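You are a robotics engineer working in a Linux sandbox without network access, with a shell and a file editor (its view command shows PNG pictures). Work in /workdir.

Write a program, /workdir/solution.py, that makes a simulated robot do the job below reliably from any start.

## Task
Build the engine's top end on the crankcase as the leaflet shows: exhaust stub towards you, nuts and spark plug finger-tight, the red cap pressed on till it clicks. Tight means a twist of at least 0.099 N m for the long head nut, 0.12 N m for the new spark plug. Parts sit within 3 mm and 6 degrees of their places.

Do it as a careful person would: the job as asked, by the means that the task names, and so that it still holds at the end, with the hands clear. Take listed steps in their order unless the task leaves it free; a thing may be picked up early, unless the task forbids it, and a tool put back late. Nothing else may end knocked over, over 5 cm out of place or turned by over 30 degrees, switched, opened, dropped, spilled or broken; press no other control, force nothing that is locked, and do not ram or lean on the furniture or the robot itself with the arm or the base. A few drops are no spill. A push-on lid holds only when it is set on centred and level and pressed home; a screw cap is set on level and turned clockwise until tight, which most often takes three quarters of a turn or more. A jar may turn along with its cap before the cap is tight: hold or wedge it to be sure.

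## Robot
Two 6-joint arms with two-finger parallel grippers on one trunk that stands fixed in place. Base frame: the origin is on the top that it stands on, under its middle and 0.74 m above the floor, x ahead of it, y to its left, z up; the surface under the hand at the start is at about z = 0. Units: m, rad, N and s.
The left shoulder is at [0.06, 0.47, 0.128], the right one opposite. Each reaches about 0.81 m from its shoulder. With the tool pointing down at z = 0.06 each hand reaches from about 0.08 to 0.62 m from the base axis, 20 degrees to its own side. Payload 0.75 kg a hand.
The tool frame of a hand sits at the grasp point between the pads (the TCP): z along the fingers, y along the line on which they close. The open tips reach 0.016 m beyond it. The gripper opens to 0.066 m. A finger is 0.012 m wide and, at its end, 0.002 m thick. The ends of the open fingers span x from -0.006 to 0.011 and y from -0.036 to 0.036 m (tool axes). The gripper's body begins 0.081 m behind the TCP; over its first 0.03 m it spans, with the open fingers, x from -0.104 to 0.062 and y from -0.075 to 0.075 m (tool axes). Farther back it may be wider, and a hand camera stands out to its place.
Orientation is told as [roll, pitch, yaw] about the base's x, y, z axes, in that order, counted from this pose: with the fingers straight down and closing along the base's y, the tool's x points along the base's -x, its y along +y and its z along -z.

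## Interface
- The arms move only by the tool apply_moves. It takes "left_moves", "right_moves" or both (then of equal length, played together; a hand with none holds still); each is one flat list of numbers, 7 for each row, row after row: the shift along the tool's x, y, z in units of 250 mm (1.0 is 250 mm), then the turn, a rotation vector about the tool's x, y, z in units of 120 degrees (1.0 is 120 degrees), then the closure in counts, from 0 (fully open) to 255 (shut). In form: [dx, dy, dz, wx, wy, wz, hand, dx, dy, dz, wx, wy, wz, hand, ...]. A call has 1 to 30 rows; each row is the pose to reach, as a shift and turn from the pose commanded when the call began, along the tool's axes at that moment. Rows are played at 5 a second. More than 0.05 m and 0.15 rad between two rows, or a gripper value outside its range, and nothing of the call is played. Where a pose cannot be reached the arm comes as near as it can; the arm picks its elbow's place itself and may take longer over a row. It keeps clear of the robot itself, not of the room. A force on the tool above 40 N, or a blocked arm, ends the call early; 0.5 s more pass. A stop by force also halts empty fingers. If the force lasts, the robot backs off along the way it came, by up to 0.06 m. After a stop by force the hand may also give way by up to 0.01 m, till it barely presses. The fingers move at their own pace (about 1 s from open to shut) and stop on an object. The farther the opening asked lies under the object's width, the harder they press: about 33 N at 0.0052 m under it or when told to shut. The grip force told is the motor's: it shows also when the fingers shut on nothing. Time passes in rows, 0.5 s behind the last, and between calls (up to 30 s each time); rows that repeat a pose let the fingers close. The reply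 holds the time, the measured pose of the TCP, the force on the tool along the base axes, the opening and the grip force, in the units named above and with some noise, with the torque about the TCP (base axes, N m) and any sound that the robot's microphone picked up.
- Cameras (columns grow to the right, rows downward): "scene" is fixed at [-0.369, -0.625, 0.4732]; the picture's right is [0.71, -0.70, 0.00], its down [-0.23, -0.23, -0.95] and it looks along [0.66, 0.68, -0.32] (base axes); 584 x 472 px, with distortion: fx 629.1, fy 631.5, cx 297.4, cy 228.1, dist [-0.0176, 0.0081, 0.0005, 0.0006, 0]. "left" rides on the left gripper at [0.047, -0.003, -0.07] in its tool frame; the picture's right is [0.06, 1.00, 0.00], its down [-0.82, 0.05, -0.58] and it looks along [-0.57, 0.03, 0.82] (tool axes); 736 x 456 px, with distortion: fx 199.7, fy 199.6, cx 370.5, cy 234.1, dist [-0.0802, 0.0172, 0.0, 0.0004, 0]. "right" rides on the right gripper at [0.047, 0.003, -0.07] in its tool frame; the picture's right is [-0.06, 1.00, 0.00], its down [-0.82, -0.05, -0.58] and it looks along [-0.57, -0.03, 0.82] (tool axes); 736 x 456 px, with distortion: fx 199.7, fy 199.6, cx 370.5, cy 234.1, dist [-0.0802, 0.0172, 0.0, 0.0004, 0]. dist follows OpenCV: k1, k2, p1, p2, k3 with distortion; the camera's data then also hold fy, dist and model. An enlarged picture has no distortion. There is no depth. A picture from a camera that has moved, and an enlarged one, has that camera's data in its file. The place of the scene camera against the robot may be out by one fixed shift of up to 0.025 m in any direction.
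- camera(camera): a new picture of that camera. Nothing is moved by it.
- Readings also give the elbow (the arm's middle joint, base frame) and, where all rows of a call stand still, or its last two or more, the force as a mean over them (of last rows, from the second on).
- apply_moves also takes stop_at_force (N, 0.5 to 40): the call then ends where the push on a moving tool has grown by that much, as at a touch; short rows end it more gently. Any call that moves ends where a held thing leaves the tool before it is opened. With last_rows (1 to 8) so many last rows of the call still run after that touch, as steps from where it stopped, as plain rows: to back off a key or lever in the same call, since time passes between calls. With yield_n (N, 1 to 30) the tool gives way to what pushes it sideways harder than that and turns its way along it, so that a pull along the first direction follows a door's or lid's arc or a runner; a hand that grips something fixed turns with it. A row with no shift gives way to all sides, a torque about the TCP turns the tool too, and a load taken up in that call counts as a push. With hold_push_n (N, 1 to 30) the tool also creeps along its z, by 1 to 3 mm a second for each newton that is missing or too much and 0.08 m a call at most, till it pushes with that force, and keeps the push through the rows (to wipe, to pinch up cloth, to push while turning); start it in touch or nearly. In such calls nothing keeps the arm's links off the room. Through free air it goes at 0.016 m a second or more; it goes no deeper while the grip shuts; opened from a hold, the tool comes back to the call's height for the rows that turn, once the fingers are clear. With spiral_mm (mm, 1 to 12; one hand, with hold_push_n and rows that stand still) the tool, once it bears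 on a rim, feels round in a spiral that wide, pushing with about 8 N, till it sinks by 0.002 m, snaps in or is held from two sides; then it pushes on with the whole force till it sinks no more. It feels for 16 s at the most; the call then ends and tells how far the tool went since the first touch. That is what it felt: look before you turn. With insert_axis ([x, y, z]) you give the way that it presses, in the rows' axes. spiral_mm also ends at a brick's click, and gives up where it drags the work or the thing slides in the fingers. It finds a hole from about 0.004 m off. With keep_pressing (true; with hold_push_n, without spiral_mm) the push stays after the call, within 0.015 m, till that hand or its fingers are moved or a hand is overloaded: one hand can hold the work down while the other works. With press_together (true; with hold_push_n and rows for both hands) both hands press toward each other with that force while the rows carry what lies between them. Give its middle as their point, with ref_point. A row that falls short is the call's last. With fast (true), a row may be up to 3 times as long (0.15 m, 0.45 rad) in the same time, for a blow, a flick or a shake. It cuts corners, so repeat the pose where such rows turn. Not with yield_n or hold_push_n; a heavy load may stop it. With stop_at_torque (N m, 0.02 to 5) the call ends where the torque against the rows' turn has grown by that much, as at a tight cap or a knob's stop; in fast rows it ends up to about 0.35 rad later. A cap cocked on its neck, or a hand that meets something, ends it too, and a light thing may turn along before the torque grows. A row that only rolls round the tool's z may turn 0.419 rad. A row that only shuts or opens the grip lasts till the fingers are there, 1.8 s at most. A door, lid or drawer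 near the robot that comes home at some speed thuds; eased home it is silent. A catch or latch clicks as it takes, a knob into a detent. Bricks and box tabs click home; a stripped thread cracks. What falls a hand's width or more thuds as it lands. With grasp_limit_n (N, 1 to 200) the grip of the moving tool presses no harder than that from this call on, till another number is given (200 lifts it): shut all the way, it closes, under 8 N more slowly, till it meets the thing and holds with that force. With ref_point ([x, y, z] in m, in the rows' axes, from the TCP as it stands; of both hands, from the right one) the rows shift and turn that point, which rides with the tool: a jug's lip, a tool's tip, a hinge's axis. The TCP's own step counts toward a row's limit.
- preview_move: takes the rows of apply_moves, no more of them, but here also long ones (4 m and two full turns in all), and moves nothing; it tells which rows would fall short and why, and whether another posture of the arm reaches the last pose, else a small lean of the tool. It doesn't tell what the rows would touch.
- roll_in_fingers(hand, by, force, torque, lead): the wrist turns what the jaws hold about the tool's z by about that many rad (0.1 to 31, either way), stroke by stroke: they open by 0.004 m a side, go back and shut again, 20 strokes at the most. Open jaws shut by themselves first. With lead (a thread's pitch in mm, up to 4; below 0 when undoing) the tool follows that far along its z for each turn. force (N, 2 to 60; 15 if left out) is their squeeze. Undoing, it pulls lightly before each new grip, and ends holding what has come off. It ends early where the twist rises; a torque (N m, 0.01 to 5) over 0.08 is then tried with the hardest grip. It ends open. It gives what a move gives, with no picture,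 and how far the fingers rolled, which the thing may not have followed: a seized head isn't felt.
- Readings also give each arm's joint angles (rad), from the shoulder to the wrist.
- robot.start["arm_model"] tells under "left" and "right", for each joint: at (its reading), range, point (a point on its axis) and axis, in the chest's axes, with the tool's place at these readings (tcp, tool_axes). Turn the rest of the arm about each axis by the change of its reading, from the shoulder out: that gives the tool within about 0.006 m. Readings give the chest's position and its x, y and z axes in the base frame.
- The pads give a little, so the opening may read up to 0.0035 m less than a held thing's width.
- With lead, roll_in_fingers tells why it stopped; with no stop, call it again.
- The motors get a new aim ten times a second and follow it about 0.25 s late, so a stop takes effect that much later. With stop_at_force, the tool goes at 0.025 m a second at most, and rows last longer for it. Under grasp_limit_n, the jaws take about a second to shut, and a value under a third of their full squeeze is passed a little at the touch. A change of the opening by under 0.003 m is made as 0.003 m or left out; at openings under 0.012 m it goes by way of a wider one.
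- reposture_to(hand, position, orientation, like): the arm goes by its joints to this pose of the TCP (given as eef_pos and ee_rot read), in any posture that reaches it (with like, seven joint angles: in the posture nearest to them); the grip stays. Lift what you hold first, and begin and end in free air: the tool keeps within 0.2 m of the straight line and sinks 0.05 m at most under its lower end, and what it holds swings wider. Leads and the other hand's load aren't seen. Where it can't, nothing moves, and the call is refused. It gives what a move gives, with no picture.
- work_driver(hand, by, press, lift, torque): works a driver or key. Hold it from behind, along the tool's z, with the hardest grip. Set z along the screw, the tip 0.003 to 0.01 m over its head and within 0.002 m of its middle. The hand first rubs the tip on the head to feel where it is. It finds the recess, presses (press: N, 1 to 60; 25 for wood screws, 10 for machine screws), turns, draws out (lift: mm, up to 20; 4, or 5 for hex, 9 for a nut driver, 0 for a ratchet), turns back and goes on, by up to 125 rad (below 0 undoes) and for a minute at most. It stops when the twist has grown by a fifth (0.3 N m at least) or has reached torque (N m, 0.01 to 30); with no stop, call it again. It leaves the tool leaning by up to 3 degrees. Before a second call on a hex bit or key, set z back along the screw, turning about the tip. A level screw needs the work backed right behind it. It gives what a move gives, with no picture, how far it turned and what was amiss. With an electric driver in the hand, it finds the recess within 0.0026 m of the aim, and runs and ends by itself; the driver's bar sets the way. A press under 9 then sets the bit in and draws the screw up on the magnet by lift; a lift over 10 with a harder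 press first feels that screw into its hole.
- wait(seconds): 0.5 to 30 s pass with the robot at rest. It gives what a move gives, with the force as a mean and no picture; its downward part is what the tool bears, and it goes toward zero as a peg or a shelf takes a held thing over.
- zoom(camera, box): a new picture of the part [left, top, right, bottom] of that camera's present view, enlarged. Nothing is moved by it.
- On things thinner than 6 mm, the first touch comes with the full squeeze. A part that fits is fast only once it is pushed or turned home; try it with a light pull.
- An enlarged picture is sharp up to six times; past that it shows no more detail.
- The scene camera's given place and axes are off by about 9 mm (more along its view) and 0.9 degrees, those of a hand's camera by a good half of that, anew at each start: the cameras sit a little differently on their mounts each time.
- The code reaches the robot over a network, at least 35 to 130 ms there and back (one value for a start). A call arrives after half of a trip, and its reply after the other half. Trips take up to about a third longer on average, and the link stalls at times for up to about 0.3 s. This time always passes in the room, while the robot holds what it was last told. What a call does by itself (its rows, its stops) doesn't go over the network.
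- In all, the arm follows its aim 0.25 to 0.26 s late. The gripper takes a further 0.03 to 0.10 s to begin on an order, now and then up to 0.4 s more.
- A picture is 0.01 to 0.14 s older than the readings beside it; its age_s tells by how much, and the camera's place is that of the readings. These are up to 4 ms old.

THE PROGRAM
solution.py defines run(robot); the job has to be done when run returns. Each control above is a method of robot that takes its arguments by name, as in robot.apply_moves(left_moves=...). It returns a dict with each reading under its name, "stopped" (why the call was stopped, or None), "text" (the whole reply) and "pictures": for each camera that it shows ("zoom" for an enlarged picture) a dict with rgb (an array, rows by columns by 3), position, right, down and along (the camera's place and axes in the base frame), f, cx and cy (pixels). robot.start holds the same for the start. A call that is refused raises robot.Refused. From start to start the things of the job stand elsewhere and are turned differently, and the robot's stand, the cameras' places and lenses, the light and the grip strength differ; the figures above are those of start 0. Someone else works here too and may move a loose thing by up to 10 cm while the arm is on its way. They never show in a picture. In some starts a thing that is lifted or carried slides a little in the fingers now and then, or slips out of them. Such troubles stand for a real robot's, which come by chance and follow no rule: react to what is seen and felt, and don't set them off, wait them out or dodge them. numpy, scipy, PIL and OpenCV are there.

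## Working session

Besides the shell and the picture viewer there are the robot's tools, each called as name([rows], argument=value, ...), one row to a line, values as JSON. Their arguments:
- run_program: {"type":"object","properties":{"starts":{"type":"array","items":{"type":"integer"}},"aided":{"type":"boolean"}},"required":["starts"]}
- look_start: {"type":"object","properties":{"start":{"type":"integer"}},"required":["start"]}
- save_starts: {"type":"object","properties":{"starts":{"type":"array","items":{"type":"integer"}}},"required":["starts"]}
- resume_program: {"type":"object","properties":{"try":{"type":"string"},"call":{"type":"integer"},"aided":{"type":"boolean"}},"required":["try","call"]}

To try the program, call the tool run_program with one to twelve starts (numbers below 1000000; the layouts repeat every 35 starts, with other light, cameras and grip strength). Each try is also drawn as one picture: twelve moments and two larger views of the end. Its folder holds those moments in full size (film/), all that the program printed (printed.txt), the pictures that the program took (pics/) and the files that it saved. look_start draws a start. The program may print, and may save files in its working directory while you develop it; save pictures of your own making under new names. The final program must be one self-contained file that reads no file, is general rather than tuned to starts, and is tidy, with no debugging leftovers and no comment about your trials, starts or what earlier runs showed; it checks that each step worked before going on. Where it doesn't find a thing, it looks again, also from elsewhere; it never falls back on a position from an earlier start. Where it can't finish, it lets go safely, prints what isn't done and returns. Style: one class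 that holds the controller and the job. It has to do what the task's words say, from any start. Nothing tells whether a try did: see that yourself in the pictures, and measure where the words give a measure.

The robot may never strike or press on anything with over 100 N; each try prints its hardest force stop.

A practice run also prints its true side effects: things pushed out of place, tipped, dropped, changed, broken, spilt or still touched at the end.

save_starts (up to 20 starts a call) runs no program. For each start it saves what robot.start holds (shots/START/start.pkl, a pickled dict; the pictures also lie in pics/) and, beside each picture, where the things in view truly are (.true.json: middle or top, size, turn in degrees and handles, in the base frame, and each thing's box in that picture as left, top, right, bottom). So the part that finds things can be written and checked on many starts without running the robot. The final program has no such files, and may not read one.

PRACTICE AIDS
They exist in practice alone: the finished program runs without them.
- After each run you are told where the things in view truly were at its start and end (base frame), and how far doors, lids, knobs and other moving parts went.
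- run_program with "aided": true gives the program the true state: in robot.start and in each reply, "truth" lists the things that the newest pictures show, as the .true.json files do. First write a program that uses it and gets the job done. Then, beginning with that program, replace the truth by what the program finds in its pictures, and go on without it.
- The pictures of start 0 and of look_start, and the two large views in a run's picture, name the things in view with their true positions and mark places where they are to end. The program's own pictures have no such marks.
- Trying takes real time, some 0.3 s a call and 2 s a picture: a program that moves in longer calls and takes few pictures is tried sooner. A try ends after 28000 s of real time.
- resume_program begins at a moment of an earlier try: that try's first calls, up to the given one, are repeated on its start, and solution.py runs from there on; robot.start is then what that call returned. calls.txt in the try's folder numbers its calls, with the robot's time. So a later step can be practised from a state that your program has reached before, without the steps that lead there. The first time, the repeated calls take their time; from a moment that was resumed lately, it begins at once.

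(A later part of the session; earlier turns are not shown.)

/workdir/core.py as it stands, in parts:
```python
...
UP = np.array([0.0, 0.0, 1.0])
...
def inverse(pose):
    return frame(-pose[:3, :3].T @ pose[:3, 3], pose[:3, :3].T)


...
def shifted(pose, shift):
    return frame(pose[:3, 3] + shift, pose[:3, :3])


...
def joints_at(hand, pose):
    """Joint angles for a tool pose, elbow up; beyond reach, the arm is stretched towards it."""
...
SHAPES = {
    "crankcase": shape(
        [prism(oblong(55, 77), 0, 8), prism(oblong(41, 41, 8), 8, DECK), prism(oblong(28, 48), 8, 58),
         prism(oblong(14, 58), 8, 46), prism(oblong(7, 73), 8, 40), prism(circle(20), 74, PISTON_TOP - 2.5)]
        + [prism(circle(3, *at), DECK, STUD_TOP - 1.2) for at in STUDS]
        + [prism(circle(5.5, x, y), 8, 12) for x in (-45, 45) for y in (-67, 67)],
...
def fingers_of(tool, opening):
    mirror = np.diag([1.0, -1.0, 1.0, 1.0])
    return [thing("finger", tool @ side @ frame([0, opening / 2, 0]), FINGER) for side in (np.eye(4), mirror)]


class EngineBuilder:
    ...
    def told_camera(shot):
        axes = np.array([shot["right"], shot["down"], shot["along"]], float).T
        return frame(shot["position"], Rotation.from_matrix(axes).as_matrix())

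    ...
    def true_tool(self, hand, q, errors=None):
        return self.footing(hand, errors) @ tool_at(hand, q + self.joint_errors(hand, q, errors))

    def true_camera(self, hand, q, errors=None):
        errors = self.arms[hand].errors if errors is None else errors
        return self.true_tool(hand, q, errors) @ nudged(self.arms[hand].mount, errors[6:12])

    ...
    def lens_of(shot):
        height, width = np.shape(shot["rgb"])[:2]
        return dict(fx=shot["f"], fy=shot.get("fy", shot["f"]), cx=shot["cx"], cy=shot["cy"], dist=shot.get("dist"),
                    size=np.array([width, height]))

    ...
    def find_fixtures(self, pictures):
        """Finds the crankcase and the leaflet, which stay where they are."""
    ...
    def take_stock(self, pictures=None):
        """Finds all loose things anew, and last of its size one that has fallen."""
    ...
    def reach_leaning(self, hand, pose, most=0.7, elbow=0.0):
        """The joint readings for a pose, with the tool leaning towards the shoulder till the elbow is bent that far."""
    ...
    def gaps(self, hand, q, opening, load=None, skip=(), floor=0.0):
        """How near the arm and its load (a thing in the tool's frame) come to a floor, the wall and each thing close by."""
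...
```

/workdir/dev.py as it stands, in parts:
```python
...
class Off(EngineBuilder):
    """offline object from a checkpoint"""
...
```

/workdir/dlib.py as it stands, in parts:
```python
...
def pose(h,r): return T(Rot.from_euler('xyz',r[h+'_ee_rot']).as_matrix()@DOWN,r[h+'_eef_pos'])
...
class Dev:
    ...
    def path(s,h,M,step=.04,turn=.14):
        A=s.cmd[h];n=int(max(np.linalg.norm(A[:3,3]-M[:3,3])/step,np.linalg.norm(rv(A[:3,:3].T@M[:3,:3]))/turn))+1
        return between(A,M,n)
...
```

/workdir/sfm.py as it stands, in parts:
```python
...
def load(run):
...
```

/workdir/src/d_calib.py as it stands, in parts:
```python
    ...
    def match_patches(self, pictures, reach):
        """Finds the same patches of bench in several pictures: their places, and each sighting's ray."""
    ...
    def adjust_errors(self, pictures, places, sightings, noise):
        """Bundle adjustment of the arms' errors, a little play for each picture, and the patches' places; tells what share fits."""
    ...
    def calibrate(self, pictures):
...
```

run_program(starts=[290,293,296,299,300,301,303,307,312,313], aided=false)

```text
start 290: the program ran to its end; ended at 2180 s after 1406 calls; force stops 0; side effects: none; picture: runs/037_start290/film.png
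truly, at the start (base frame, m): grey base gasket middle [0.267, 0.29, 0.016], turned -86.0 degrees; copper head gasket middle [0.411, 0.33, 0.016], turned -75.0 degrees; black cylinder barrel middle [0.418, 0.156, 0.035], turned -75.0 degrees; finned cylinder head middle [0.165, -0.025, 0.015], turned -110.0 degrees; hollow dowel middle [0.19, 0.24, 0.007], turned -39.0 degrees; thick washer middle [0.308, -0.112, 0.021], turned -90.0 degrees; hollow dowel middle [0.395, -0.231, 0.016], turned 89.0 degrees; thick washer middle [0.308, -0.156, 0.021], turned -90.0 degrees; thick washer middle [0.308, -0.2, 0.021], turned -90.0 degrees; hollow dowel middle [0.063, -0.052, 0.007], turned 163.0 degrees; thick washer middle [0.308, -0.244, 0.021], turned -90.0 degrees; long head nut middle [0.432, -0.098, 0.016], turned 3.0 degrees; long head nut middle [0.422, 0.052, 0.007], turned -121.0 degrees; long head nut middle [0.363, 0.022, 0.007], turned -17.0 degrees; long head nut middle [0.471, -0.032, 0.007], turned -20.0 degrees; new spark plug middle [0.189, -0.188, 0.01], turned 124.0 degrees
truly, at the end (base frame, m): grey base gasket middle [0.295, 0.02, 0.069], turned 0.0 degrees; copper head gasket middle [0.294, 0.02, 0.14], turned 0.0 degrees; black cylinder barrel middle [0.28, 0.02, 0.104], turned -90.0 degrees; finned cylinder head middle [0.294, 0.02, 0.156], turned -90.0 degrees; thick washer middle [0.267, -0.008, 0.16], turned 20.0 degrees; hollow dowel middle [0.267, 0.048, 0.068], turned -127.0 degrees; thick washer middle [0.323, -0.008, 0.16], turned 20.0 degrees; long head nut middle [0.323, 0.048, 0.174], turned -26.0 degrees; long head nut middle [0.323, -0.008, 0.174], turned -15.0 degrees; long head nut middle [0.267, 0.048, 0.174], turned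 161.0 degrees; long head nut middle [0.267, -0.008, 0.174], turned -85.0 degrees; new spark plug middle [0.294, 0.02, 0.193], turned 88.0 degrees; red plug cap middle [0.294, 0.02, 0.223], turned -148.0 degrees; flange nut middle [0.295, -0.62, 0.093], turned -90.0 degrees; blue shoe spring middle [0.297, -0.593, 0.059], turned 175.0 degrees; clutch bell middle [0.295, -0.62, 0.061], turned -90.0 degrees
The top end is built. Twists at the wrist in N m: nut 0.23, nut 0.22, nut 0.28, nut 0.27, plug 0.31.

start 293: the program ran to its end; ended at 1343 s after 921 calls; force stops 2, the hardest at 40 N; side effects: none; picture: runs/037_start293/film.png
truly, at the start (base frame, m): grey base gasket middle [0.195, 0.184, 0.016], turned -93.0 degrees; copper head gasket middle [0.401, 0.314, 0.016], turned -76.0 degrees; black cylinder barrel middle [0.419, 0.075, 0.035], turned 1.0 degrees; finned cylinder head middle [0.148, 0.016, 0.015], turned -9.0 degrees; hollow dowel middle [0.22, -0.043, 0.007], turned -112.0 degrees; thick washer middle [0.324, -0.151, 0.021], turned -81.0 degrees; hollow dowel middle [0.338, 0.134, 0.007], turned -17.0 degrees; thick washer middle [0.331, -0.195, 0.021], turned -81.0 degrees; hollow dowel middle [0.382, -0.401, 0.007], turned 122.0 degrees; thick washer middle [0.338, -0.238, 0.021], turned -81.0 degrees; hollow dowel middle [0.07, -0.307, 0.007], turned -69.0 degrees; thick washer middle [0.345, -0.281, 0.021], turned -81.0 degrees; long head nut middle [0.454, -0.034, 0.007], turned -65.0 degrees; long head nut middle [0.241, 0.094, 0.007], turned 90.0 degrees; long head nut middle [0.157, -0.067, 0.007], turned -117.0 degrees; long head nut middle [0.139, -0.361, 0.007], turned 77.0 degrees
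truly, at the end (base frame, m): grey base gasket middle [0.295, -0.03, 0.069], turned -180.0 degrees; copper head gasket middle [0.295, -0.03, 0.14], turned 91.0 degrees; black cylinder barrel middle [0.28, -0.03, 0.104], turned -90.0 degrees; finned cylinder head middle [0.295, -0.03, 0.156], turned 90.0 degrees; hollow dowel middle [0.267, -0.002, 0.068], turned -65.0 degrees; thick washer middle [0.323, -0.002, 0.16], turned -1.0 degrees; thick washer middle [0.323, -0.058, 0.161], turned -159.0 degrees; thick washer middle [0.267, -0.058, 0.16], turned 157.0 degrees; long head nut middle [0.121, 0.081, 0.007], turned 6.0 degrees; long head nut middle [0.267, -0.002, 0.174], turned 44.0 degrees; long head nut middle [0.157, -0.067, 0.007], turned -117.0 degrees; new spark plug middle [0.455, -0.193, 0.019], turned 174.0 degrees; red plug cap middle [0.169, -0.172, 0.01], turned 97.0 degrees; gasket rest middle [0.195, 0.184, 0.008], turned -93.0 degrees; bowl screw middle [0.298, 0.636, 0.028], turned -90.0 degrees; choke plunger middle [0.346, 0.636, 0.027], turned -90.0 degrees
Trying again: the washer slipped out of the fingers.
Trying again: the washer is not in its place on the engine.
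Trying again: the right arm has no way up from a place.
Trying again: the right arm has no way up from a place.
Trying again: the right arm has no way up from a place.
Trying again: the right arm has no way up from a place.
Trying again: the right arm has no way up from a place.
Trying again: the right arm has no way up from a place.
Trying again: the right arm has no way up from a place.
Stopped: the right arm has no way up from a place. Not done: nut, nut, nut, plug, cap.
Trying again: the right arm has no way up from a place.
Trying again: the right arm has no way up from a place.
Trying again: the right arm has no way up from a place.
Trying again: the right arm has no way up from a place.
Trying again: the right arm has no way up from a place.
Trying again: the right arm has no way up from a place.
Trying again: the right arm has no way up from a place.
The hands could not be drawn back: the right arm has no way up from a place.

start 296: the program ran to its end; ended at 2160 s after 1393 calls; force stops 0; side effects: none; picture: runs/037_start296/film.png
truly, at the start (base frame, m): grey base gasket middle [0.111, 0.313, 0.016], turned -66.0 degrees; copper head gasket middle [0.436, 0.415, 0.016], turned -58.0 degrees; black cylinder barrel middle [0.393, 0.193, 0.035], turned -179.0 degrees; finned cylinder head middle [0.08, 0.132, 0.015], turned -30.0 degrees; hollow dowel middle [0.168, 0.061, 0.007], turned -41.0 degrees; thick washer middle [0.308, -0.062, 0.021], turned -90.0 degrees; hollow dowel middle [0.201, 0.099, 0.007], turned -69.0 degrees; thick washer middle [0.308, -0.106, 0.021], turned -90.0 degrees; hollow dowel middle [0.113, -0.104, 0.007], turned 175.0 degrees; thick washer middle [0.308, -0.15, 0.021], turned -90.0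 degrees; hollow dowel middle [0.356, -0.142, 0.016], turned 108.0 degrees; thick washer middle [0.308, -0.194, 0.021], turned -90.0 degrees; long head nut middle [0.46, 0.004, 0.007], turned -40.0 degrees; long head nut middle [0.278, -0.141, 0.016], turned -172.0 degrees; long head nut middle [0.189, 0.008, 0.007], turned 106.0 degrees; long head nut middle [0.415, 0.063, 0.007], turned -78.0 degrees
truly, at the end (base frame, m): grey base gasket middle [0.295, 0.07, 0.069], turned 180.0 degrees; copper head gasket middle [0.294, 0.07, 0.14], turned 0.0 degrees; black cylinder barrel middle [0.28, 0.07, 0.104], turned -90.0 degrees; finned cylinder head middle [0.294, 0.07, 0.156], turned -90.0 degrees; thick washer middle [0.323, 0.098, 0.16], turned -114.0 degrees; thick washer middle [0.267, 0.098, 0.16], turned -174.0 degrees; hollow dowel middle [0.323, 0.042, 0.139], turned 27.0 degrees; thick washer middle [0.323, 0.042, 0.16], turned -167.0 degrees; long head nut middle [0.323, 0.042, 0.174], turned 4.0 degrees; long head nut middle [0.323, 0.098, 0.174], turned -148.0 degrees; long head nut middle [0.267, 0.042, 0.174], turned -168.0 degrees; long head nut middle [0.267, 0.098, 0.174], turned -122.0 degrees; new spark plug middle [0.294, 0.07, 0.193], turned -25.0 degrees; red plug cap middle [0.294, 0.07, 0.223], turned 180.0 degrees; flange nut middle [0.295, -0.57, 0.093], turned -90.0 degrees; blue shoe spring middle [0.297, -0.543, 0.059], turned 175.0 degrees
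The top end is built. Twists at the wrist in N m: nut 0.21, nut 0.22, nut 0.25, nut 0.31, plug 0.28.

start 299: the program ran to its end; ended at 2494 s after 1552 calls; force stops 13, the hardest at 65 N; side effects: none; picture: runs/037_start299/film.png
truly, at the start (base frame, m): grey base gasket middle [0.152, 0.294, 0.016], turned -65.0 degrees; copper head gasket middle [0.413, 0.319, 0.016], turned -79.0 degrees; black cylinder barrel middle [0.401, 0.155, 0.035], turned -14.0 degrees; finned cylinder head middle [0.131, 0.116, 0.015], turned 142.0 degrees; hollow dowel middle [0.275, 0.034, 0.015], turned 59.0 degrees; thick washer middle [0.264, -0.155, 0.021], turned -90.0 degrees; thick washer middle [0.264, -0.199, 0.021], turned -90.0 degrees; hollow dowel middle [0.365, -0.335, 0.007], turned -6.0 degrees; thick washer middle [0.264, -0.243, 0.021], turned -90.0 degrees; hollow dowel middle [0.318, -0.305, 0.016], turned -20.0 degrees; thick washer middle [0.264, -0.287, 0.021], turned -90.0 degrees; long head nut middle [0.562, -0.244, 0.007], turned -55.0 degrees; long head nut middle [0.25, -0.36, 0.007], turned 153.0 degrees; long head nut middle [0.226, -0.152, 0.016], turned 133.0 degrees; long head nut middle [0.14, -0.022, 0.007], turned -139.0 degrees; new spark plug middle [0.432, -0.187, 0.01], turned -84.0 degrees
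truly, at the end (base frame, m): grey base gasket middle [0.295, -0.03, 0.069], turned -180.0 degrees; copper head gasket middle [0.295, -0.03, 0.14], turned -91.0 degrees; black cylinder barrel middle [0.28, -0.03, 0.104], turned -90.0 degrees; finned cylinder head middle [0.295, -0.029, 0.156], turned 90.0 degrees; thick washer middle [0.267, -0.058, 0.16], turned 66.0 degrees; hollow dowel middle [0.323, -0.058, 0.068], turned 119.0 degrees; thick washer middle [0.323, -0.002, 0.16], turned -159.0 degrees; thick washer middle [0.323, -0.058, 0.16], turned -1.0 degrees; long head nut middle [0.267, -0.058, 0.174], turned 53.0 degrees; long head nut middle [0.323, -0.058, 0.174], turned 44.0 degrees; long head nut middle [0.323, -0.002, 0.174], turned -93.0 degrees; long head nut middle [0.267, -0.002, 0.174], turned -65.0 degrees; new spark plug middle [0.295, -0.029, 0.193], turned -67.0 degrees; red plug cap middle [0.295, -0.029, 0.223], turned 151.0 degrees; new shoe middle [0.254, -0.482, 0.014], turned -90.0 degrees; flange nut middle [0.295, -0.67, 0.093], turned -90.0 degrees
Trying again: the fingers missed the dowel.
The top end is built. Twists at the wrist in N m: nut 0.24, nut 0.22, nut 0.27, nut 0.25, plug 0.28.

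start 300: the program ran to its end; ended at 2580 s after 1877 calls; force stops 2, the hardest at 40 N; side effects: none; picture: runs/037_start300/film.png
truly, at the start (base frame, m): grey base gasket middle [0.224, 0.245, 0.016], turned -86.0 degrees; copper head gasket middle [0.365, 0.334, 0.016], turned -95.0 degrees; black cylinder barrel middle [0.367, 0.165, 0.035], turned -170.0 degrees; finned cylinder head middle [0.118, -0.071, 0.015], turned 89.0 degrees; hollow dowel middle [0.236, 0.175, 0.007], turned -13.0 degrees; thick washer middle [0.316, -0.197, 0.021], turned -91.0 degrees; hollow dowel middle [0.441, -0.013, 0.007], turned 154.0 degrees; thick washer middle [0.316, -0.241, 0.021], turned -91.0 degrees; hollow dowel middle [0.412, -0.181, 0.016], turned 13.0 degrees; thick washer middle [0.315, -0.285, 0.021], turned -91.0 degrees; hollow dowel middle [0.423, -0.333, 0.016], turned -37.0 degrees; thick washer middle [0.314, -0.329, 0.021], turned -91.0 degrees; long head nut middle [0.41, -0.061, 0.007], turned 19.0 degrees; long head nut middle [0.206, -0.117, 0.007], turned 41.0 degrees; long head nut middle [0.244, 0.108, 0.007], turned -35.0 degrees; long head nut middle [0.513, -0.23, 0.007], turned 96.0 degrees
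truly, at the end (base frame, m): grey base gasket middle [0.295, -0.03, 0.069], turned -180.0 degrees; copper head gasket middle [0.294, -0.03, 0.14], turned 90.0 degrees; black cylinder barrel middle [0.28, -0.03, 0.105], turned -90.0 degrees; finned cylinder head middle [0.296, -0.03, 0.156], turned -90.0 degrees; hollow dowel middle [0.267, -0.002, 0.14], turned -106.0 degrees; thick washer middle [0.323, -0.058, 0.161], turned -111.0 degrees; hollow dowel middle [0.267, -0.002, 0.068], turned 80.0 degrees; thick washer middle [0.343, -0.195, 0.011], turned -31.0 degrees; long head nut middle [0.41, -0.061, 0.007], turned 19.0 degrees; long head nut middle [0.206, -0.117, 0.007], turned 41.0 degrees; long head nut middle [0.244, 0.108, 0.007], turned -35.0 degrees; long head nut middle [0.513, -0.23, 0.007], turned 96.0 degrees; new spark plug middle [0.189, 0.036, 0.01], turned -34.0 degrees; red plug cap middle [0.151, -0.218, 0.01], turned -17.0 degrees; new shoe middle [0.254, -0.482, 0.014], turned -90.0 degrees; flange nut middle [0.295, -0.67, 0.093], turned -90.0 degrees
Trying again: the head gasket slipped out of the fingers.
Trying again: the washer slipped out of the fingers.
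Trying again: no loose washer was found.
Trying again: no loose washer was found.
Trying again: no loose washer was found.
Trying again: no loose washer was found.
Trying again: no loose washer was found.
Trying again: no loose washer was found.
Trying again: no loose washer was found.
Stopped: no loose washer was found. Not done: washer, nut, nut, nut, nut, plug, cap.

start 301: the program ran to its end; ended at 2290 s after 1453 calls; force stops 1, the hardest at 40 N; side effects: none; picture: runs/037_start301/film.png
truly, at the start (base frame, m): grey base gasket middle [0.199, 0.323, 0.016], turned -61.0 degrees; copper head gasket middle [0.313, 0.338, 0.016], turned -97.0 degrees; black cylinder barrel middle [0.336, 0.16, 0.035], turned 44.0 degrees; finned cylinder head middle [0.134, 0.155, 0.015], turned -97.0 degrees; hollow dowel middle [0.133, -0.06, 0.007], turned -35.0 degrees; thick washer middle [0.258, -0.112, 0.021], turned -90.0 degrees; hollow dowel middle [0.113, -0.278, 0.007], turned 155.0 degrees; thick washer middle [0.258, -0.156, 0.021], turned -90.0 degrees; hollow dowel middle [0.3, -0.286, 0.007], turned 126.0 degrees; thick washer middle [0.258, -0.2, 0.021], turned -90.0 degrees; hollow dowel middle [0.152, -0.127, 0.007], turned 100.0 degrees; thick washer middle [0.258, -0.244, 0.021], turned -90.0 degrees; long head nut middle [0.388, -0.08, 0.007], turned 76.0 degrees; long head nut middle [0.345, 0.003, 0.007], turned 60.0 degrees; long head nut middle [0.094, -0.007, 0.007], turned 29.0 degrees; long head nut middle [0.365, -0.178, 0.016], turned 10.0 degrees
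truly, at the end (base frame, m): grey base gasket middle [0.244, 0.02, 0.069], turned 0.0 degrees; copper head gasket middle [0.245, 0.02, 0.14], turned 0.0 degrees; black cylinder barrel middle [0.23, 0.02, 0.104], turned -90.0 degrees; finned cylinder head middle [0.244, 0.02, 0.156], turned 90.0 degrees; thick washer middle [0.217, 0.048, 0.16], turned -92.0 degrees; thick washer middle [0.273, 0.048, 0.16], turned -23.0 degrees; long head nut middle [0.217, 0.048, 0.174], turned 89.0 degrees; long head nut middle [0.273, 0.048, 0.174], turned 70.0 degrees; long head nut middle [0.217, -0.008, 0.174], turned 21.0 degrees; long head nut middle [0.273, -0.008, 0.174], turned -145.0 degrees; new spark plug middle [0.244, 0.02, 0.193], turned -37.0 degrees; red plug cap middle [0.244, 0.02, 0.223], turned -40.0 degrees; flange nut middle [0.245, -0.62, 0.093], turned -90.0 degrees; blue shoe spring middle [0.248, -0.593, 0.059], turned 175.0 degrees; clutch bell middle [0.245, -0.62, 0.061], turned -90.0 degrees; new shoe middle [0.31, -0.432, 0.014], turned -90.0 degrees
Trying again: the nut is no longer where it was.
The top end is built. Twists at the wrist in N m: nut 0.19, nut 0.23, nut 0.34, nut 0.29, plug 0.26.

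start 303: the program ran to its end; ended at 2338 s after 1500 calls; force stops 1, the hardest at 40 N; side effects: none; picture: runs/037_start303/film.png
truly, at the start (base frame, m): grey base gasket middle [0.302, 0.388, 0.016], turned -108.0 degrees; copper head gasket middle [0.416, 0.396, 0.016], turned -101.0 degrees; black cylinder barrel middle [0.375, 0.246, 0.035], turned -107.0 degrees; finned cylinder head middle [0.173, 0.187, 0.015], turned -32.0 degrees; hollow dowel middle [0.195, 0.067, 0.007], turned -20.0 degrees; thick washer middle [0.308, -0.062, 0.021], turned -90.0 degrees; hollow dowel middle [0.148, -0.054, 0.007], turned 64.0 degrees; thick washer middle [0.308, -0.106, 0.021], turned -90.0 degrees; hollow dowel middle [0.134, 0.073, 0.007], turned -38.0 degrees; thick washer middle [0.308, -0.15, 0.021], turned -90.0 degrees; hollow dowel middle [0.206, -0.034, 0.007], turned 14.0 degrees; thick washer middle [0.308, -0.194, 0.021], turned -90.0 degrees; long head nut middle [0.399, -0.257, 0.007], turned -126.0 degrees; long head nut middle [0.437, -0.151, 0.016], turned 8.0 degrees; long head nut middle [0.108, -0.036, 0.007], turned 56.0 degrees; long head nut middle [0.599, -0.145, 0.007], turned -129.0 degrees
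truly, at the end (base frame, m): grey base gasket middle [0.295, 0.07, 0.069], turned 0.0 degrees; copper head gasket middle [0.295, 0.07, 0.14], turned 90.0 degrees; black cylinder barrel middle [0.28, 0.07, 0.104], turned -90.0 degrees; finned cylinder head middle [0.295, 0.071, 0.156], turned 90.0 degrees; thick washer middle [0.323, 0.098, 0.16], turned -112.0 degrees; thick washer middle [0.323, 0.042, 0.16], turned -144.0 degrees; thick washer middle [0.267, 0.098, 0.16], turned -130.0 degrees; long head nut middle [0.267, 0.042, 0.174], turned 143.0 degrees; long head nut middle [0.323, 0.042, 0.174], turned 103.0 degrees; long head nut middle [0.323, 0.098, 0.174], turned -145.0 degrees; long head nut middle [0.267, 0.098, 0.174], turned -136.0 degrees; new spark plug middle [0.295, 0.071, 0.193], turned 51.0 degrees; red plug cap middle [0.295, 0.071, 0.223], turned -114.0 degrees; flange nut middle [0.295, -0.57, 0.093], turned -90.0 degrees; blue shoe spring middle [0.298, -0.543, 0.059], turned 175.0 degrees; clutch bell middle [0.295, -0.57, 0.061], turned -90.0 degrees
Trying again: the head gasket slipped out of the fingers.
Trying again: the nut is no longer where it was.
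The top end is built. Twists at the wrist in N m: nut 0.21, nut 0.20, nut 0.24, nut 0.22, plug 0.30.

start 307: the program ran to its end; ended at 2203 s after 1438 calls; force stops 2, the hardest at 40 N; side effects: none; picture: runs/037_start307/film.png
truly, at the start (base frame, m): grey base gasket middle [0.264, 0.393, 0.016], turned -69.0 degrees; copper head gasket middle [0.393, 0.361, 0.016], turned -84.0 degrees; black cylinder barrel middle [0.432, 0.229, 0.035], turned -53.0 degrees; finned cylinder head middle [0.177, 0.267, 0.015], turned 41.0 degrees; hollow dowel middle [0.262, 0.204, 0.007], turned -162.0 degrees; thick washer middle [0.34, -0.076, 0.021], turned -89.0 degrees; hollow dowel middle [0.197, -0.093, 0.007], turned 44.0 degrees; thick washer middle [0.341, -0.12, 0.021], turned -89.0 degrees; hollow dowel middle [0.406, 0.052, 0.007], turned -65.0 degrees; thick washer middle [0.342, -0.164, 0.021], turned -89.0 degrees; hollow dowel middle [0.247, 0.059, 0.015], turned -86.0 degrees; thick washer middle [0.343, -0.208, 0.021], turned -89.0 degrees; long head nut middle [0.181, 0.142, 0.007], turned 88.0 degrees; long head nut middle [0.093, -0.014, 0.007], turned -7.0 degrees; long head nut middle [0.44, 0.014, 0.007], turned -152.0 degrees; long head nut middle [0.487, 0.08, 0.007], turned -142.0 degrees
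truly, at the end (base frame, m): grey base gasket middle [0.295, 0.07, 0.069], turned 0.0 degrees; copper head gasket middle [0.296, 0.07, 0.14], turned -1.0 degrees; black cylinder barrel middle [0.28, 0.07, 0.104], turned -90.0 degrees; finned cylinder head middle [0.295, 0.071, 0.156], turned 90.0 degrees; hollow dowel middle [0.323, 0.042, 0.139], turned -158.0 degrees; thick washer middle [0.323, 0.098, 0.16], turned -113.0 degrees; thick washer middle [0.267, 0.098, 0.16], turned -171.0 degrees; hollow dowel middle [0.267, 0.098, 0.139], turned -23.0 degrees; thick washer middle [0.323, 0.042, 0.16], turned 37.0 degrees; long head nut middle [0.267, 0.042, 0.174], turned 70.0 degrees; long head nut middle [0.267, 0.098, 0.174], turned -124.0 degrees; long head nut middle [0.323, 0.098, 0.174], turned -135.0 degrees; long head nut middle [0.323, 0.042, 0.174], turned 61.0 degrees; new spark plug middle [0.295, 0.071, 0.193], turned 0.0 degrees; red plug cap middle [0.295, 0.071, 0.223], turned -123.0 degrees; flange nut middle [0.295, -0.57, 0.093], turned -90.0 degrees
Trying again: the dowel does not go home.
Trying again: the barrel is no longer where it was.
The top end is built. Twists at the wrist in N m: nut 0.21, nut 0.23, nut 0.28, nut 0.22, plug 0.62.

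start 312: the program ran to its end; ended at 2253 s after 1458 calls; force stops 3, the hardest at 40 N; side effects: none; picture: runs/037_start312/film.png
truly, at the start (base frame, m): grey base gasket middle [0.233, 0.365, 0.016], turned -76.0 degrees; copper head gasket middle [0.361, 0.27, 0.016], turned -94.0 degrees; black cylinder barrel middle [0.377, 0.032, 0.035], turned 110.0 degrees; finned cylinder head middle [0.113, 0.193, 0.015], turned 19.0 degrees; hollow dowel middle [0.436, -0.103, 0.007], turned 121.0 degrees; thick washer middle [0.258, -0.112, 0.021], turned -90.0 degrees; hollow dowel middle [0.436, -0.051, 0.007], turned 55.0 degrees; thick washer middle [0.258, -0.156, 0.021], turned -90.0 degrees; hollow dowel middle [0.155, -0.142, 0.007], turned -34.0 degrees; thick washer middle [0.258, -0.2, 0.021], turned -90.0 degrees; hollow dowel middle [0.336, -0.049, 0.007], turned -60.0 degrees; thick washer middle [0.258, -0.244, 0.021], turned -90.0 degrees; long head nut middle [0.461, -0.256, 0.007], turned 102.0 degrees; long head nut middle [0.076, -0.062, 0.007], turned 16.0 degrees; long head nut middle [0.196, 0.112, 0.007], turned 95.0 degrees; long head nut middle [0.133, -0.317, 0.007], turned -87.0 degrees
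truly, at the end (base frame, m): grey base gasket middle [0.245, 0.02, 0.069], turned 0.0 degrees; copper head gasket middle [0.245, 0.02, 0.14], turned 0.0 degrees; black cylinder barrel middle [0.23, 0.02, 0.104], turned -90.0 degrees; finned cylinder head middle [0.244, 0.02, 0.156], turned -90.0 degrees; hollow dowel middle [0.217, 0.048, 0.068], turned 100.0 degrees; thick washer middle [0.273, -0.008, 0.16], turned 44.0 degrees; thick washer middle [0.217, -0.008, 0.16], turned -23.0 degrees; hollow dowel middle [0.273, -0.008, 0.139], turned -118.0 degrees; long head nut middle [0.217, 0.048, 0.174], turned 162.0 degrees; long head nut middle [0.217, -0.008, 0.174], turned 95.0 degrees; long head nut middle [0.273, -0.008, 0.174], turned -121.0 degrees; long head nut middle [0.273, 0.048, 0.174], turned 169.0 degrees; new spark plug middle [0.244, 0.02, 0.193], turned -68.0 degrees; red plug cap middle [0.244, 0.02, 0.223], turned 83.0 degrees; flange nut middle [0.245, -0.62, 0.093], turned -90.0 degrees; blue shoe spring middle [0.247, -0.593, 0.059], turned 175.0 degrees
The top end is built. Twists at the wrist in N m: nut 0.23, nut 0.21, nut 0.31, nut 0.26, plug 0.59.

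start 313: the program ran to its end; ended at 2271 s after 1449 calls; force stops 1, the hardest at 40 N; side effects: none; picture: runs/037_start313/film.png
truly, at the start (base frame, m): grey base gasket middle [0.148, 0.22, 0.016], turned -67.0 degrees; copper head gasket middle [0.388, 0.331, 0.016], turned -121.0 degrees; black cylinder barrel middle [0.331, 0.193, 0.035], turned -108.0 degrees; finned cylinder head middle [0.383, 0.068, 0.015], turned -164.0 degrees; hollow dowel middle [0.075, -0.032, 0.007], turned -21.0 degrees; thick washer middle [0.264, -0.15, 0.021], turned -86.0 degrees; hollow dowel middle [0.317, -0.098, 0.007], turned 70.0 degrees; thick washer middle [0.266, -0.194, 0.021], turned -86.0 degrees; hollow dowel middle [0.364, -0.199, 0.016], turned -117.0 degrees; thick washer middle [0.269, -0.238, 0.021], turned -86.0 degrees; hollow dowel middle [0.344, -0.038, 0.007], turned -137.0 degrees; thick washer middle [0.272, -0.282, 0.021], turned -86.0 degrees; long head nut middle [0.128, 0.044, 0.007], turned 126.0 degrees; long head nut middle [0.027, -0.206, 0.007], turned 174.0 degrees; long head nut middle [0.112, -0.047, 0.007], turned -177.0 degrees; long head nut middle [0.08, -0.141, 0.007], turned -32.0 degrees
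truly, at the end (base frame, m): grey base gasket middle [0.245, 0.02, 0.069], turned 0.0 degrees; copper head gasket middle [0.245, 0.02, 0.14], turned 1.0 degrees; black cylinder barrel middle [0.23, 0.02, 0.104], turned -90.0 degrees; finned cylinder head middle [0.245, 0.02, 0.156], turned 90.0 degrees; thick washer middle [0.273, 0.048, 0.16], turned -23.0 degrees; hollow dowel middle [0.217, 0.048, 0.139], turned 30.0 degrees; hollow dowel middle [0.273, -0.008, 0.139], turned 165.0 degrees; thick washer middle [0.217, 0.049, 0.16], turned -92.0 degrees; hollow dowel middle [0.273, -0.008, 0.068], turned -135.0 degrees; thick washer middle [0.273, -0.008, 0.16], turned -157.0 degrees; long head nut middle [0.217, -0.008, 0.174], turned 62.0 degrees; long head nut middle [0.217, 0.048, 0.174], turned 163.0 degrees; long head nut middle [0.273, -0.008, 0.174], turned -28.0 degrees; long head nut middle [0.273, 0.048, 0.174], turned 172.0 degrees; new spark plug middle [0.245, 0.02, 0.193], turned -95.0 degrees; red plug cap middle [0.245, 0.02, 0.223], turned -76.0 degrees
Trying again: the nut is no longer where it was.
The top end is built. Twists at the wrist in N m: nut 0.21, nut 0.21, nut 0.23, nut 0.23, plug 0.27.
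```

```bash
cd /workdir && ls runs/037_start293 runs/037_start293/film && ls runs/037_start293/pics | grep png | tail -12 && tail -40 runs/037_start293/calls.txt | tr '\n' ';'
```

```text
runs/037_start293:
calls.txt
film
film.png
pics
printed.txt
solution.py

runs/037_start293/film:
00_0s.png
01_39s.png
02_76s.png
03_134s.png
04_229s.png
05_325s.png
06_450s.png
07_623s.png
08_859s.png
09_1005s.png
10_1182s.png
11_1343s.png
844_zoom.png
855_zoom.png
865_zoom.png
873_zoom.png
881_zoom.png
888_zoom.png
909_zoom.png
914_zoom.png
917_zoom.png
919_zoom.png
922_zoom.png
926_zoom.png
882 1310.6 s reposture_to;883 1311.5 s reposture_to;884 1312.3 s apply_moves;885 1313.1 s reposture_to;886 1314.0 s reposture_to;887 1314.8 s apply_moves;888 1315.6 s reposture_to;889 1316.5 s reposture_to;890 1317.3 s apply_moves;891 1318.1 s reposture_to;892 1319.0 s reposture_to;893 1319.8 s apply_moves;894 1320.6 s reposture_to;895 1321.5 s reposture_to;896 1322.3 s apply_moves;897 1323.1 s reposture_to;898 1324.0 s reposture_to;899 1324.8 s apply_moves;900 1325.6 s reposture_to;901 1326.5 s reposture_to;902 1327.3 s apply_moves;903 1328.1 s reposture_to;904 1329.0 s reposture_to;905 1329.8 s apply_moves;906 1330.6 s reposture_to;907 1331.5 s reposture_to;908 1332.3 s apply_moves;909 1333.2 s reposture_to;910 1334.0 s reposture_to;911 1334.8 s apply_moves;912 1335.6 s reposture_to;913 1336.5 s reposture_to;914 1337.3 s apply_moves;915 1338.1 s reposture_to;916 1339.0 s reposture_to;917 1339.8 s apply_moves;918 1340.7 s reposture_to;919 1341.5 s reposture_to;920 1342.4 s apply_moves;921 1343.2 s reposture_to;
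```

View /workdir/runs/037_start293/film.png

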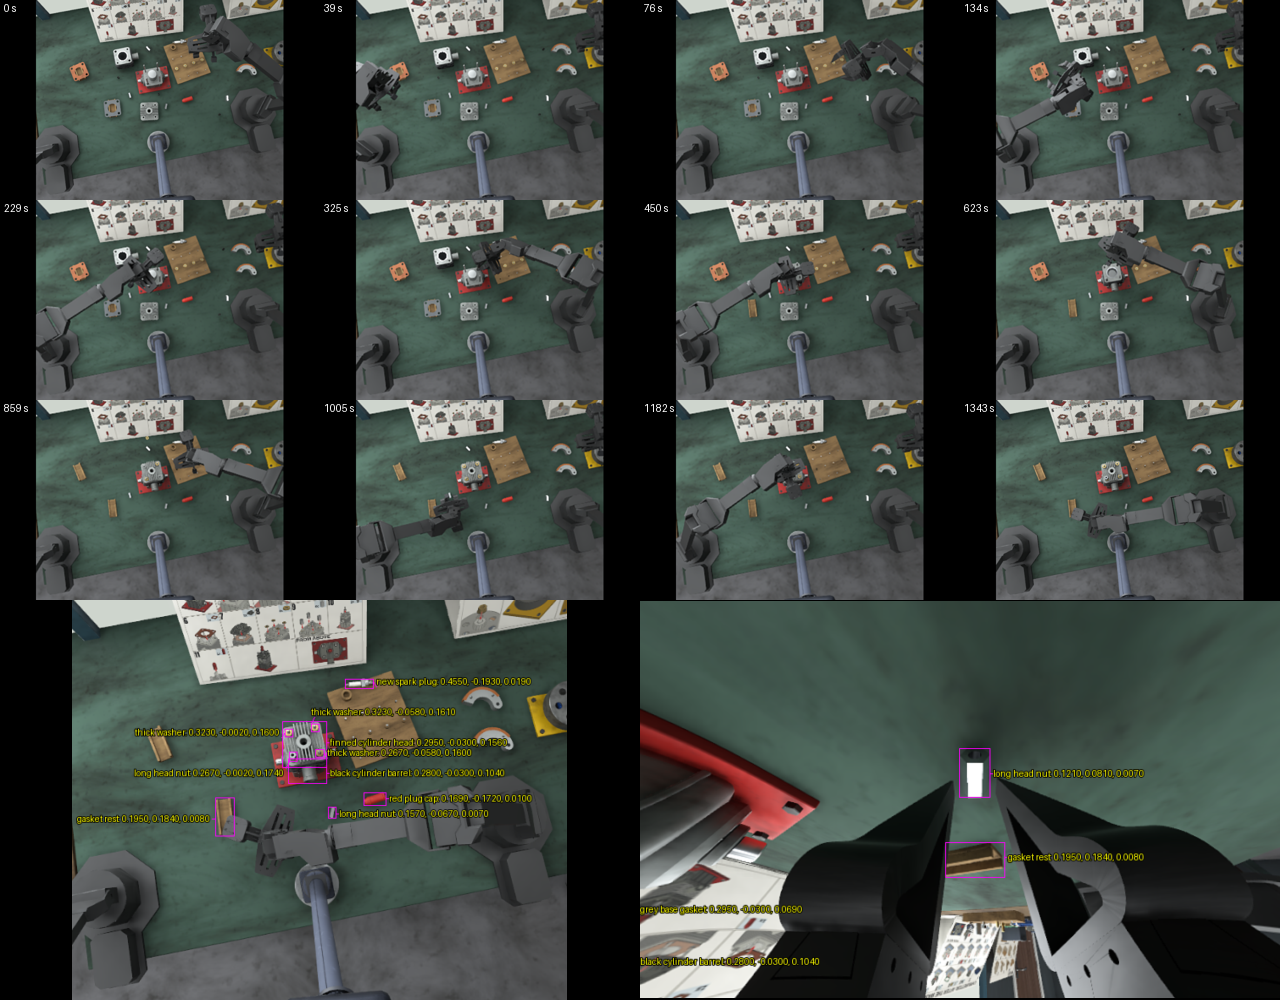

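```bash
cd /workdir && cat runs/037_start293/pics/926_zoom.json | head -c 700; echo; cat > an84.py <<'E'
from dev import *
import json
b=Off('036_start214','t14')
j=json.load(open('runs/037_start293/pics/926_zoom.json'));j0=json.load(open('runs/037_start293/pics/000_right.json'))
cam=b.told_camera(j);T=cam@inverse(b.arms['right'].mount);q=joints_at('right',T);print(T.round(3),q)
b.arms['right'].errors*=0;b.things=b.things[:3];b.arms['right'].held=b.arms['right'].grip=None
for r in np.arange(0,.25,.016):
    p=b.reach_leaning('right',shifted(T,r*UP));print(round(r,3),p,None if p is None else b.gaps('right',p,.024,floor=.07).round(3))
E
python an84.py
```

```text
{"position": [0.0861, 0.0337, 0.1577], "right": [-0.8468, 0.5312, 0.0304], "down": [0.3605, 0.5307, 0.7671], "along": [0.3913, 0.6605, -0.6408], "f": 1157.4, "cx": 284.3, "cy": 390.5, "age_s": 0.028}
[[-0.469 -0.876  0.112  0.119]
 [-0.844  0.482  0.237  0.089]
 [-0.261  0.016 -0.965  0.103]
 [ 0.     0.     0.     1.   ]] [ 1.4994  0.591   1.1396 -0.1038  1.1653  0.4625]
0.0 [ 1.4994  0.591   1.1396 -0.1038  1.1653  0.4625] [0.015 0.499 0.021]
0.016 [ 1.4994  0.5821  1.1011 -0.1018  1.2124  0.4572] [0.031 0.499 0.021]
0.032 [ 1.4994  0.5762  1.0578 -0.1001  1.2614  0.452 ] [0.047 0.499 0.021]
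0.048 [ 1.4994  0.5735  1.0089 -0.0986  1.3127  0.4466] [0.063 0.499 0.021]
0.064 [ 1.4994  0.5747  0.9536 -0.0974  1.3666  0.4412] [0.079 0.499 0.021]
0.08 [ 1.4994  0.5803  0.8905 -0.0964  1.4238  0.4356] [0.095 0.499 0.021]
0.096 [ 1.4994  0.5915  0.8174 -0.0957  1.4854  0.4296] [0.111 0.499 0.021]
0.112 [ 1.4994  0.6102  0.7304 -0.0954  1.5534  0.4231] [0.127 0.499 0.021]
0.128 [ 1.4994  0.6404  0.6214 -0.0955  1.6319  0.4155] [0.143 0.499 0.021]
0.144 [ 1.4994  0.6948  0.4649 -0.0966  1.7335  0.4057] [0.159 0.499 0.021]
0.16 [ 1.4999  0.6904  0.4212 -0.0981  1.7455  0.4044] [0.175 0.499 0.021]
0.176 [ 1.5005  0.6588  0.4316 -0.0995  1.7188  0.4069] [0.191 0.499 0.019]
0.192 [ 1.5011  0.6321  0.4336 -0.101   1.6957  0.409 ] [0.206 0.5   0.016]
0.208 [ 1.5018  0.6101  0.4276 -0.1026  1.6758  0.4107] [0.222 0.5   0.015]
0.224 [ 1.5026  0.561   0.4763 -0.1045  1.6165  0.4165] [0.235 0.501 0.014]
0.24 [ 1.5033  0.5464  0.4588 -0.1063  1.6008  0.4178] [0.238 0.501 0.016]
```

View /workdir/runs/037_start300/film.png

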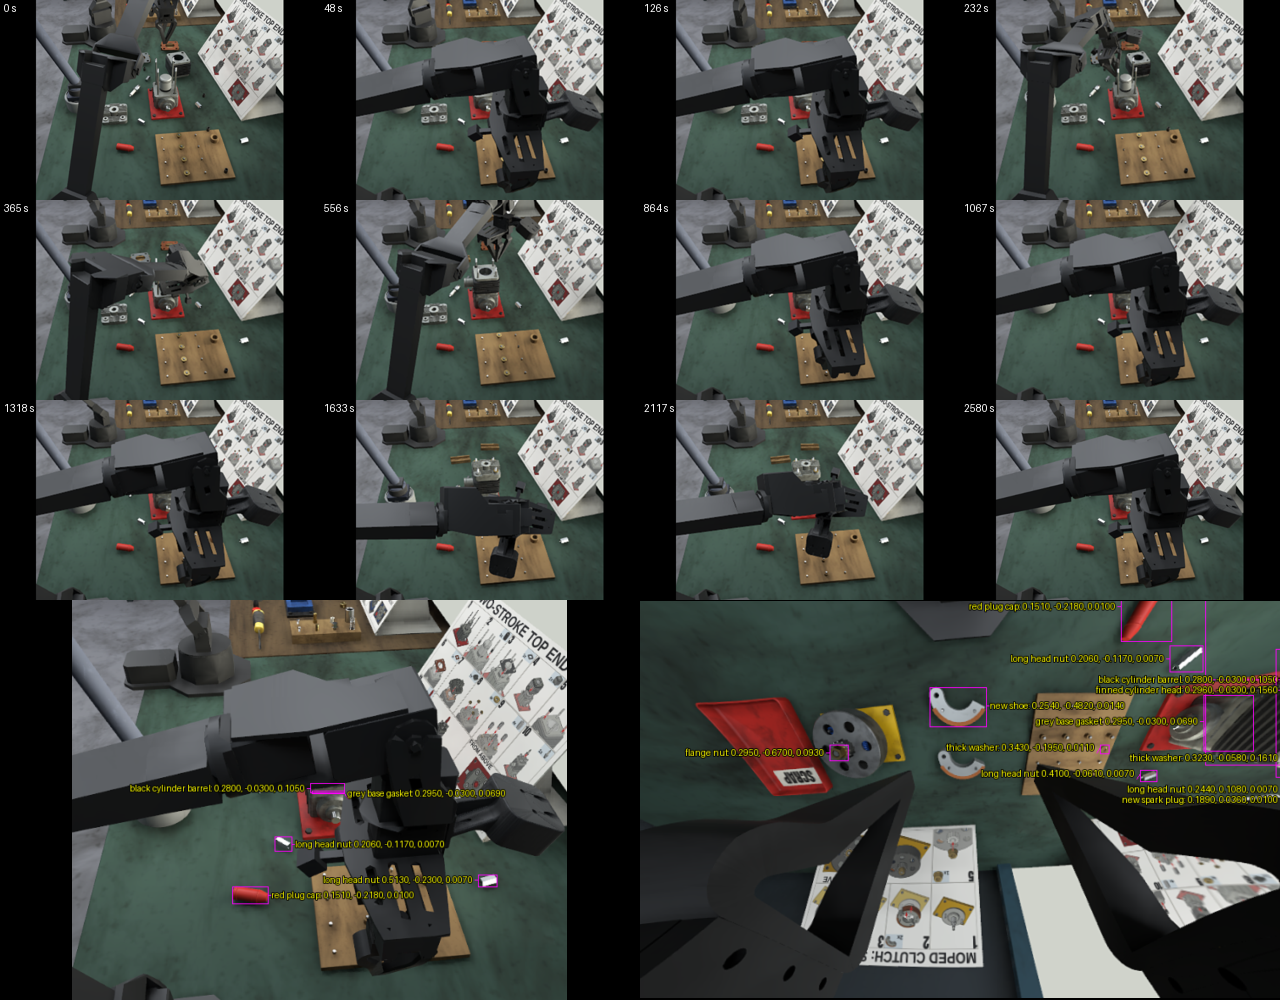

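```bash
cd /workdir && cat > rep.py <<'E'
"""offline state from the pictures of a try of the final program (no logs there)"""
from dev import *
import json
class Rep(EngineBuilder):
    def __init__(s,run):
        s.run=run;d=f'/workdir/runs/{run}/pics/'
        s.files=sorted([f for f in glob.glob(d+'*.png') if '/000_' not in f and 'scene' not in f],key=lambda f:int(f.split('/')[-1].split('_')[0]))
        st=pickle.load(open('/workdir/runs/036_start214/state_ready.pkl','rb'));mounts={h:a.mount for h,a in st['arms'].items()}
        s.__dict__.update(st);s.things=s.things[:3];s.spares=[];s.doubts=[];s.verbose=False
        for h,a in s.arms.items():
            a.errors=a.errors*0;a.held=a.grip=None;a.lens=s.lens_of(s.shot(d+f'000_{h}.png'))
        f=f'/workdir/v/rep_{run}.pkl'
        if os.path.exists(f): s.__dict__.update(pickle.load(open(f,'rb')))
        else:
            S=[s.pic(k,'left' if k<15 else 'right') for k in range(30)];s.calibrate(S);s.find_fixtures(S)
            C=[s.pic(k,'left' if k<39 else 'right') for k in range(30,48)]
            s.adjust_errors(S+C,*s.match_patches(S+C,5),.0016);s.find_fixtures(S+C);s.take_stock(C)
            pickle.dump({k:s.__dict__[k] for k in('arms','things','engine','wall','spares')},open(f,'wb'))
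        for t in s.things:
            if t.kind in SHAPES: t.shape=SHAPES[t.kind]
    def note(s,*a):
        if s.verbose: print(*a)
    def shot(s,f):
        j=json.load(open(f[:-3]+'json'));j['rgb']=cv2.imread(f)[...,::-1].copy();return j
    def joints(s,k,hand):
        return joints_at(hand,s.told_camera(json.load(open(s.files[k][:-3]+'json')))@inverse(s.arms[hand].mount))
    def pic(s,k,hand,opening=.066):
        sh=s.shot(s.files[k]);q=s.joints(k,hand)
        return Record(rgb=sh['rgb'],hand=hand,joints=q,pose=s.true_camera(hand,q),fingers=fingers_of(s.true_tool(hand,q),opening),id=k,**s.lens_of(sh))
E
cat > an85.py <<'E'
from rep import *
b=Rep('037_start293');k=len(b.files)-1;q=b.joints(k,'right');T=b.true_tool('right',q);print(q,T[:3,3],b.arms['right'].errors[:6])
b.things=b.things[:3]
for r in np.arange(-.096,.2,.024):
    p=b.reach_leaning('right',shifted(T,r*UP));print(round(r,3),None if p is None else b.gaps('right',p,.024,floor=.07).round(3))
b=Rep('037_start300');print(len(b.files))
import json
print([(k,np.round(json.load(open(f[:-3]+'json'))['position'],2).tolist()) for k,f in enumerate(b.files) if k>len(b.files)-36])
print([(t.kind,t.pose[:3,3].round(3)) for t in b.things if t.kind in('board','washer')])
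E
python an85.py
```

```text
[ 1.4994  0.591   1.1396 -0.1038  1.1653  0.4625] [0.1216 0.0855 0.1076] [ 0.0058 -0.0116 -0.0027 -0.0333  0.0205  0.0283]
-0.096 [-0.076  0.514  0.02 ]
-0.072 [-0.052  0.514  0.019]
-0.048 [-0.028  0.514  0.019]
-0.024 [-0.004  0.514  0.019]
-0.0 [0.02  0.514 0.018]
0.024 [0.044 0.514 0.018]
0.048 [0.068 0.514 0.018]
0.072 [0.092 0.514 0.017]
0.096 [0.116 0.514 0.017]
0.12 [0.14  0.514 0.017]
0.144 [0.164 0.514 0.017]
0.168 [0.188 0.514 0.017]
0.192 [0.211 0.515 0.015]
767
[(732, [0.48, -0.32, 0.32]), (733, [0.49, -0.15, 0.32]), (734, [0.32, -0.15, 0.32]), (735, [0.15, -0.14, 0.32]), (736, [0.15, 0.02, 0.31]), (737, [0.32, 0.02, 0.32]), (738, [0.49, 0.02, 0.31]), (739, [0.32, -0.33, 0.32]), (740, [0.32, -0.2, 0.32]), (741, [0.32, -0.29, 0.32]), (742, [0.32, -0.25, 0.31]), (743, [0.35, -0.07, 0.32]), (744, [0.14, 0.43, 0.31]), (745, [0.29, 0.48, 0.31]), (746, [0.45, 0.48, 0.31]), (747, [0.45, 0.32, 0.31]), (748, [0.28, 0.32, 0.31]), (749, [0.11, 0.33, 0.31]), (750, [0.12, 0.16, 0.31]), (751, [0.29, 0.16, 0.31]), (752, [0.46, 0.16, 0.31]), (753, [0.12, -0.34, 0.31]), (754, [0.29, -0.34, 0.32]), (755, [0.46, -0.35, 0.32]), (756, [0.46, -0.18, 0.32]), (757, [0.29, -0.17, 0.32]), (758, [0.12, -0.17, 0.32]), (759, [0.12, -0.0, 0.36]), (760, [0.29, -0.0, 0.32]), (761, [0.46, -0.01, 0.32]), (762, [0.32, -0.2, 0.32]), (763, [0.32, -0.34, 0.32]), (764, [0.32, -0.29, 0.31]), (765, [0.32, -0.25, 0.31]), (766, [0.38, -0.46, 0.32])]
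[('board', array([ 0.346, -0.267,  0.   ])), ('washer', array([ 0.315, -0.332,  0.019])), ('washer', array([ 0.316, -0.288,  0.019])), ('washer', array([ 0.316, -0.244,  0.019])), ('washer', array([ 0.317, -0.2  ,  0.019]))]
```

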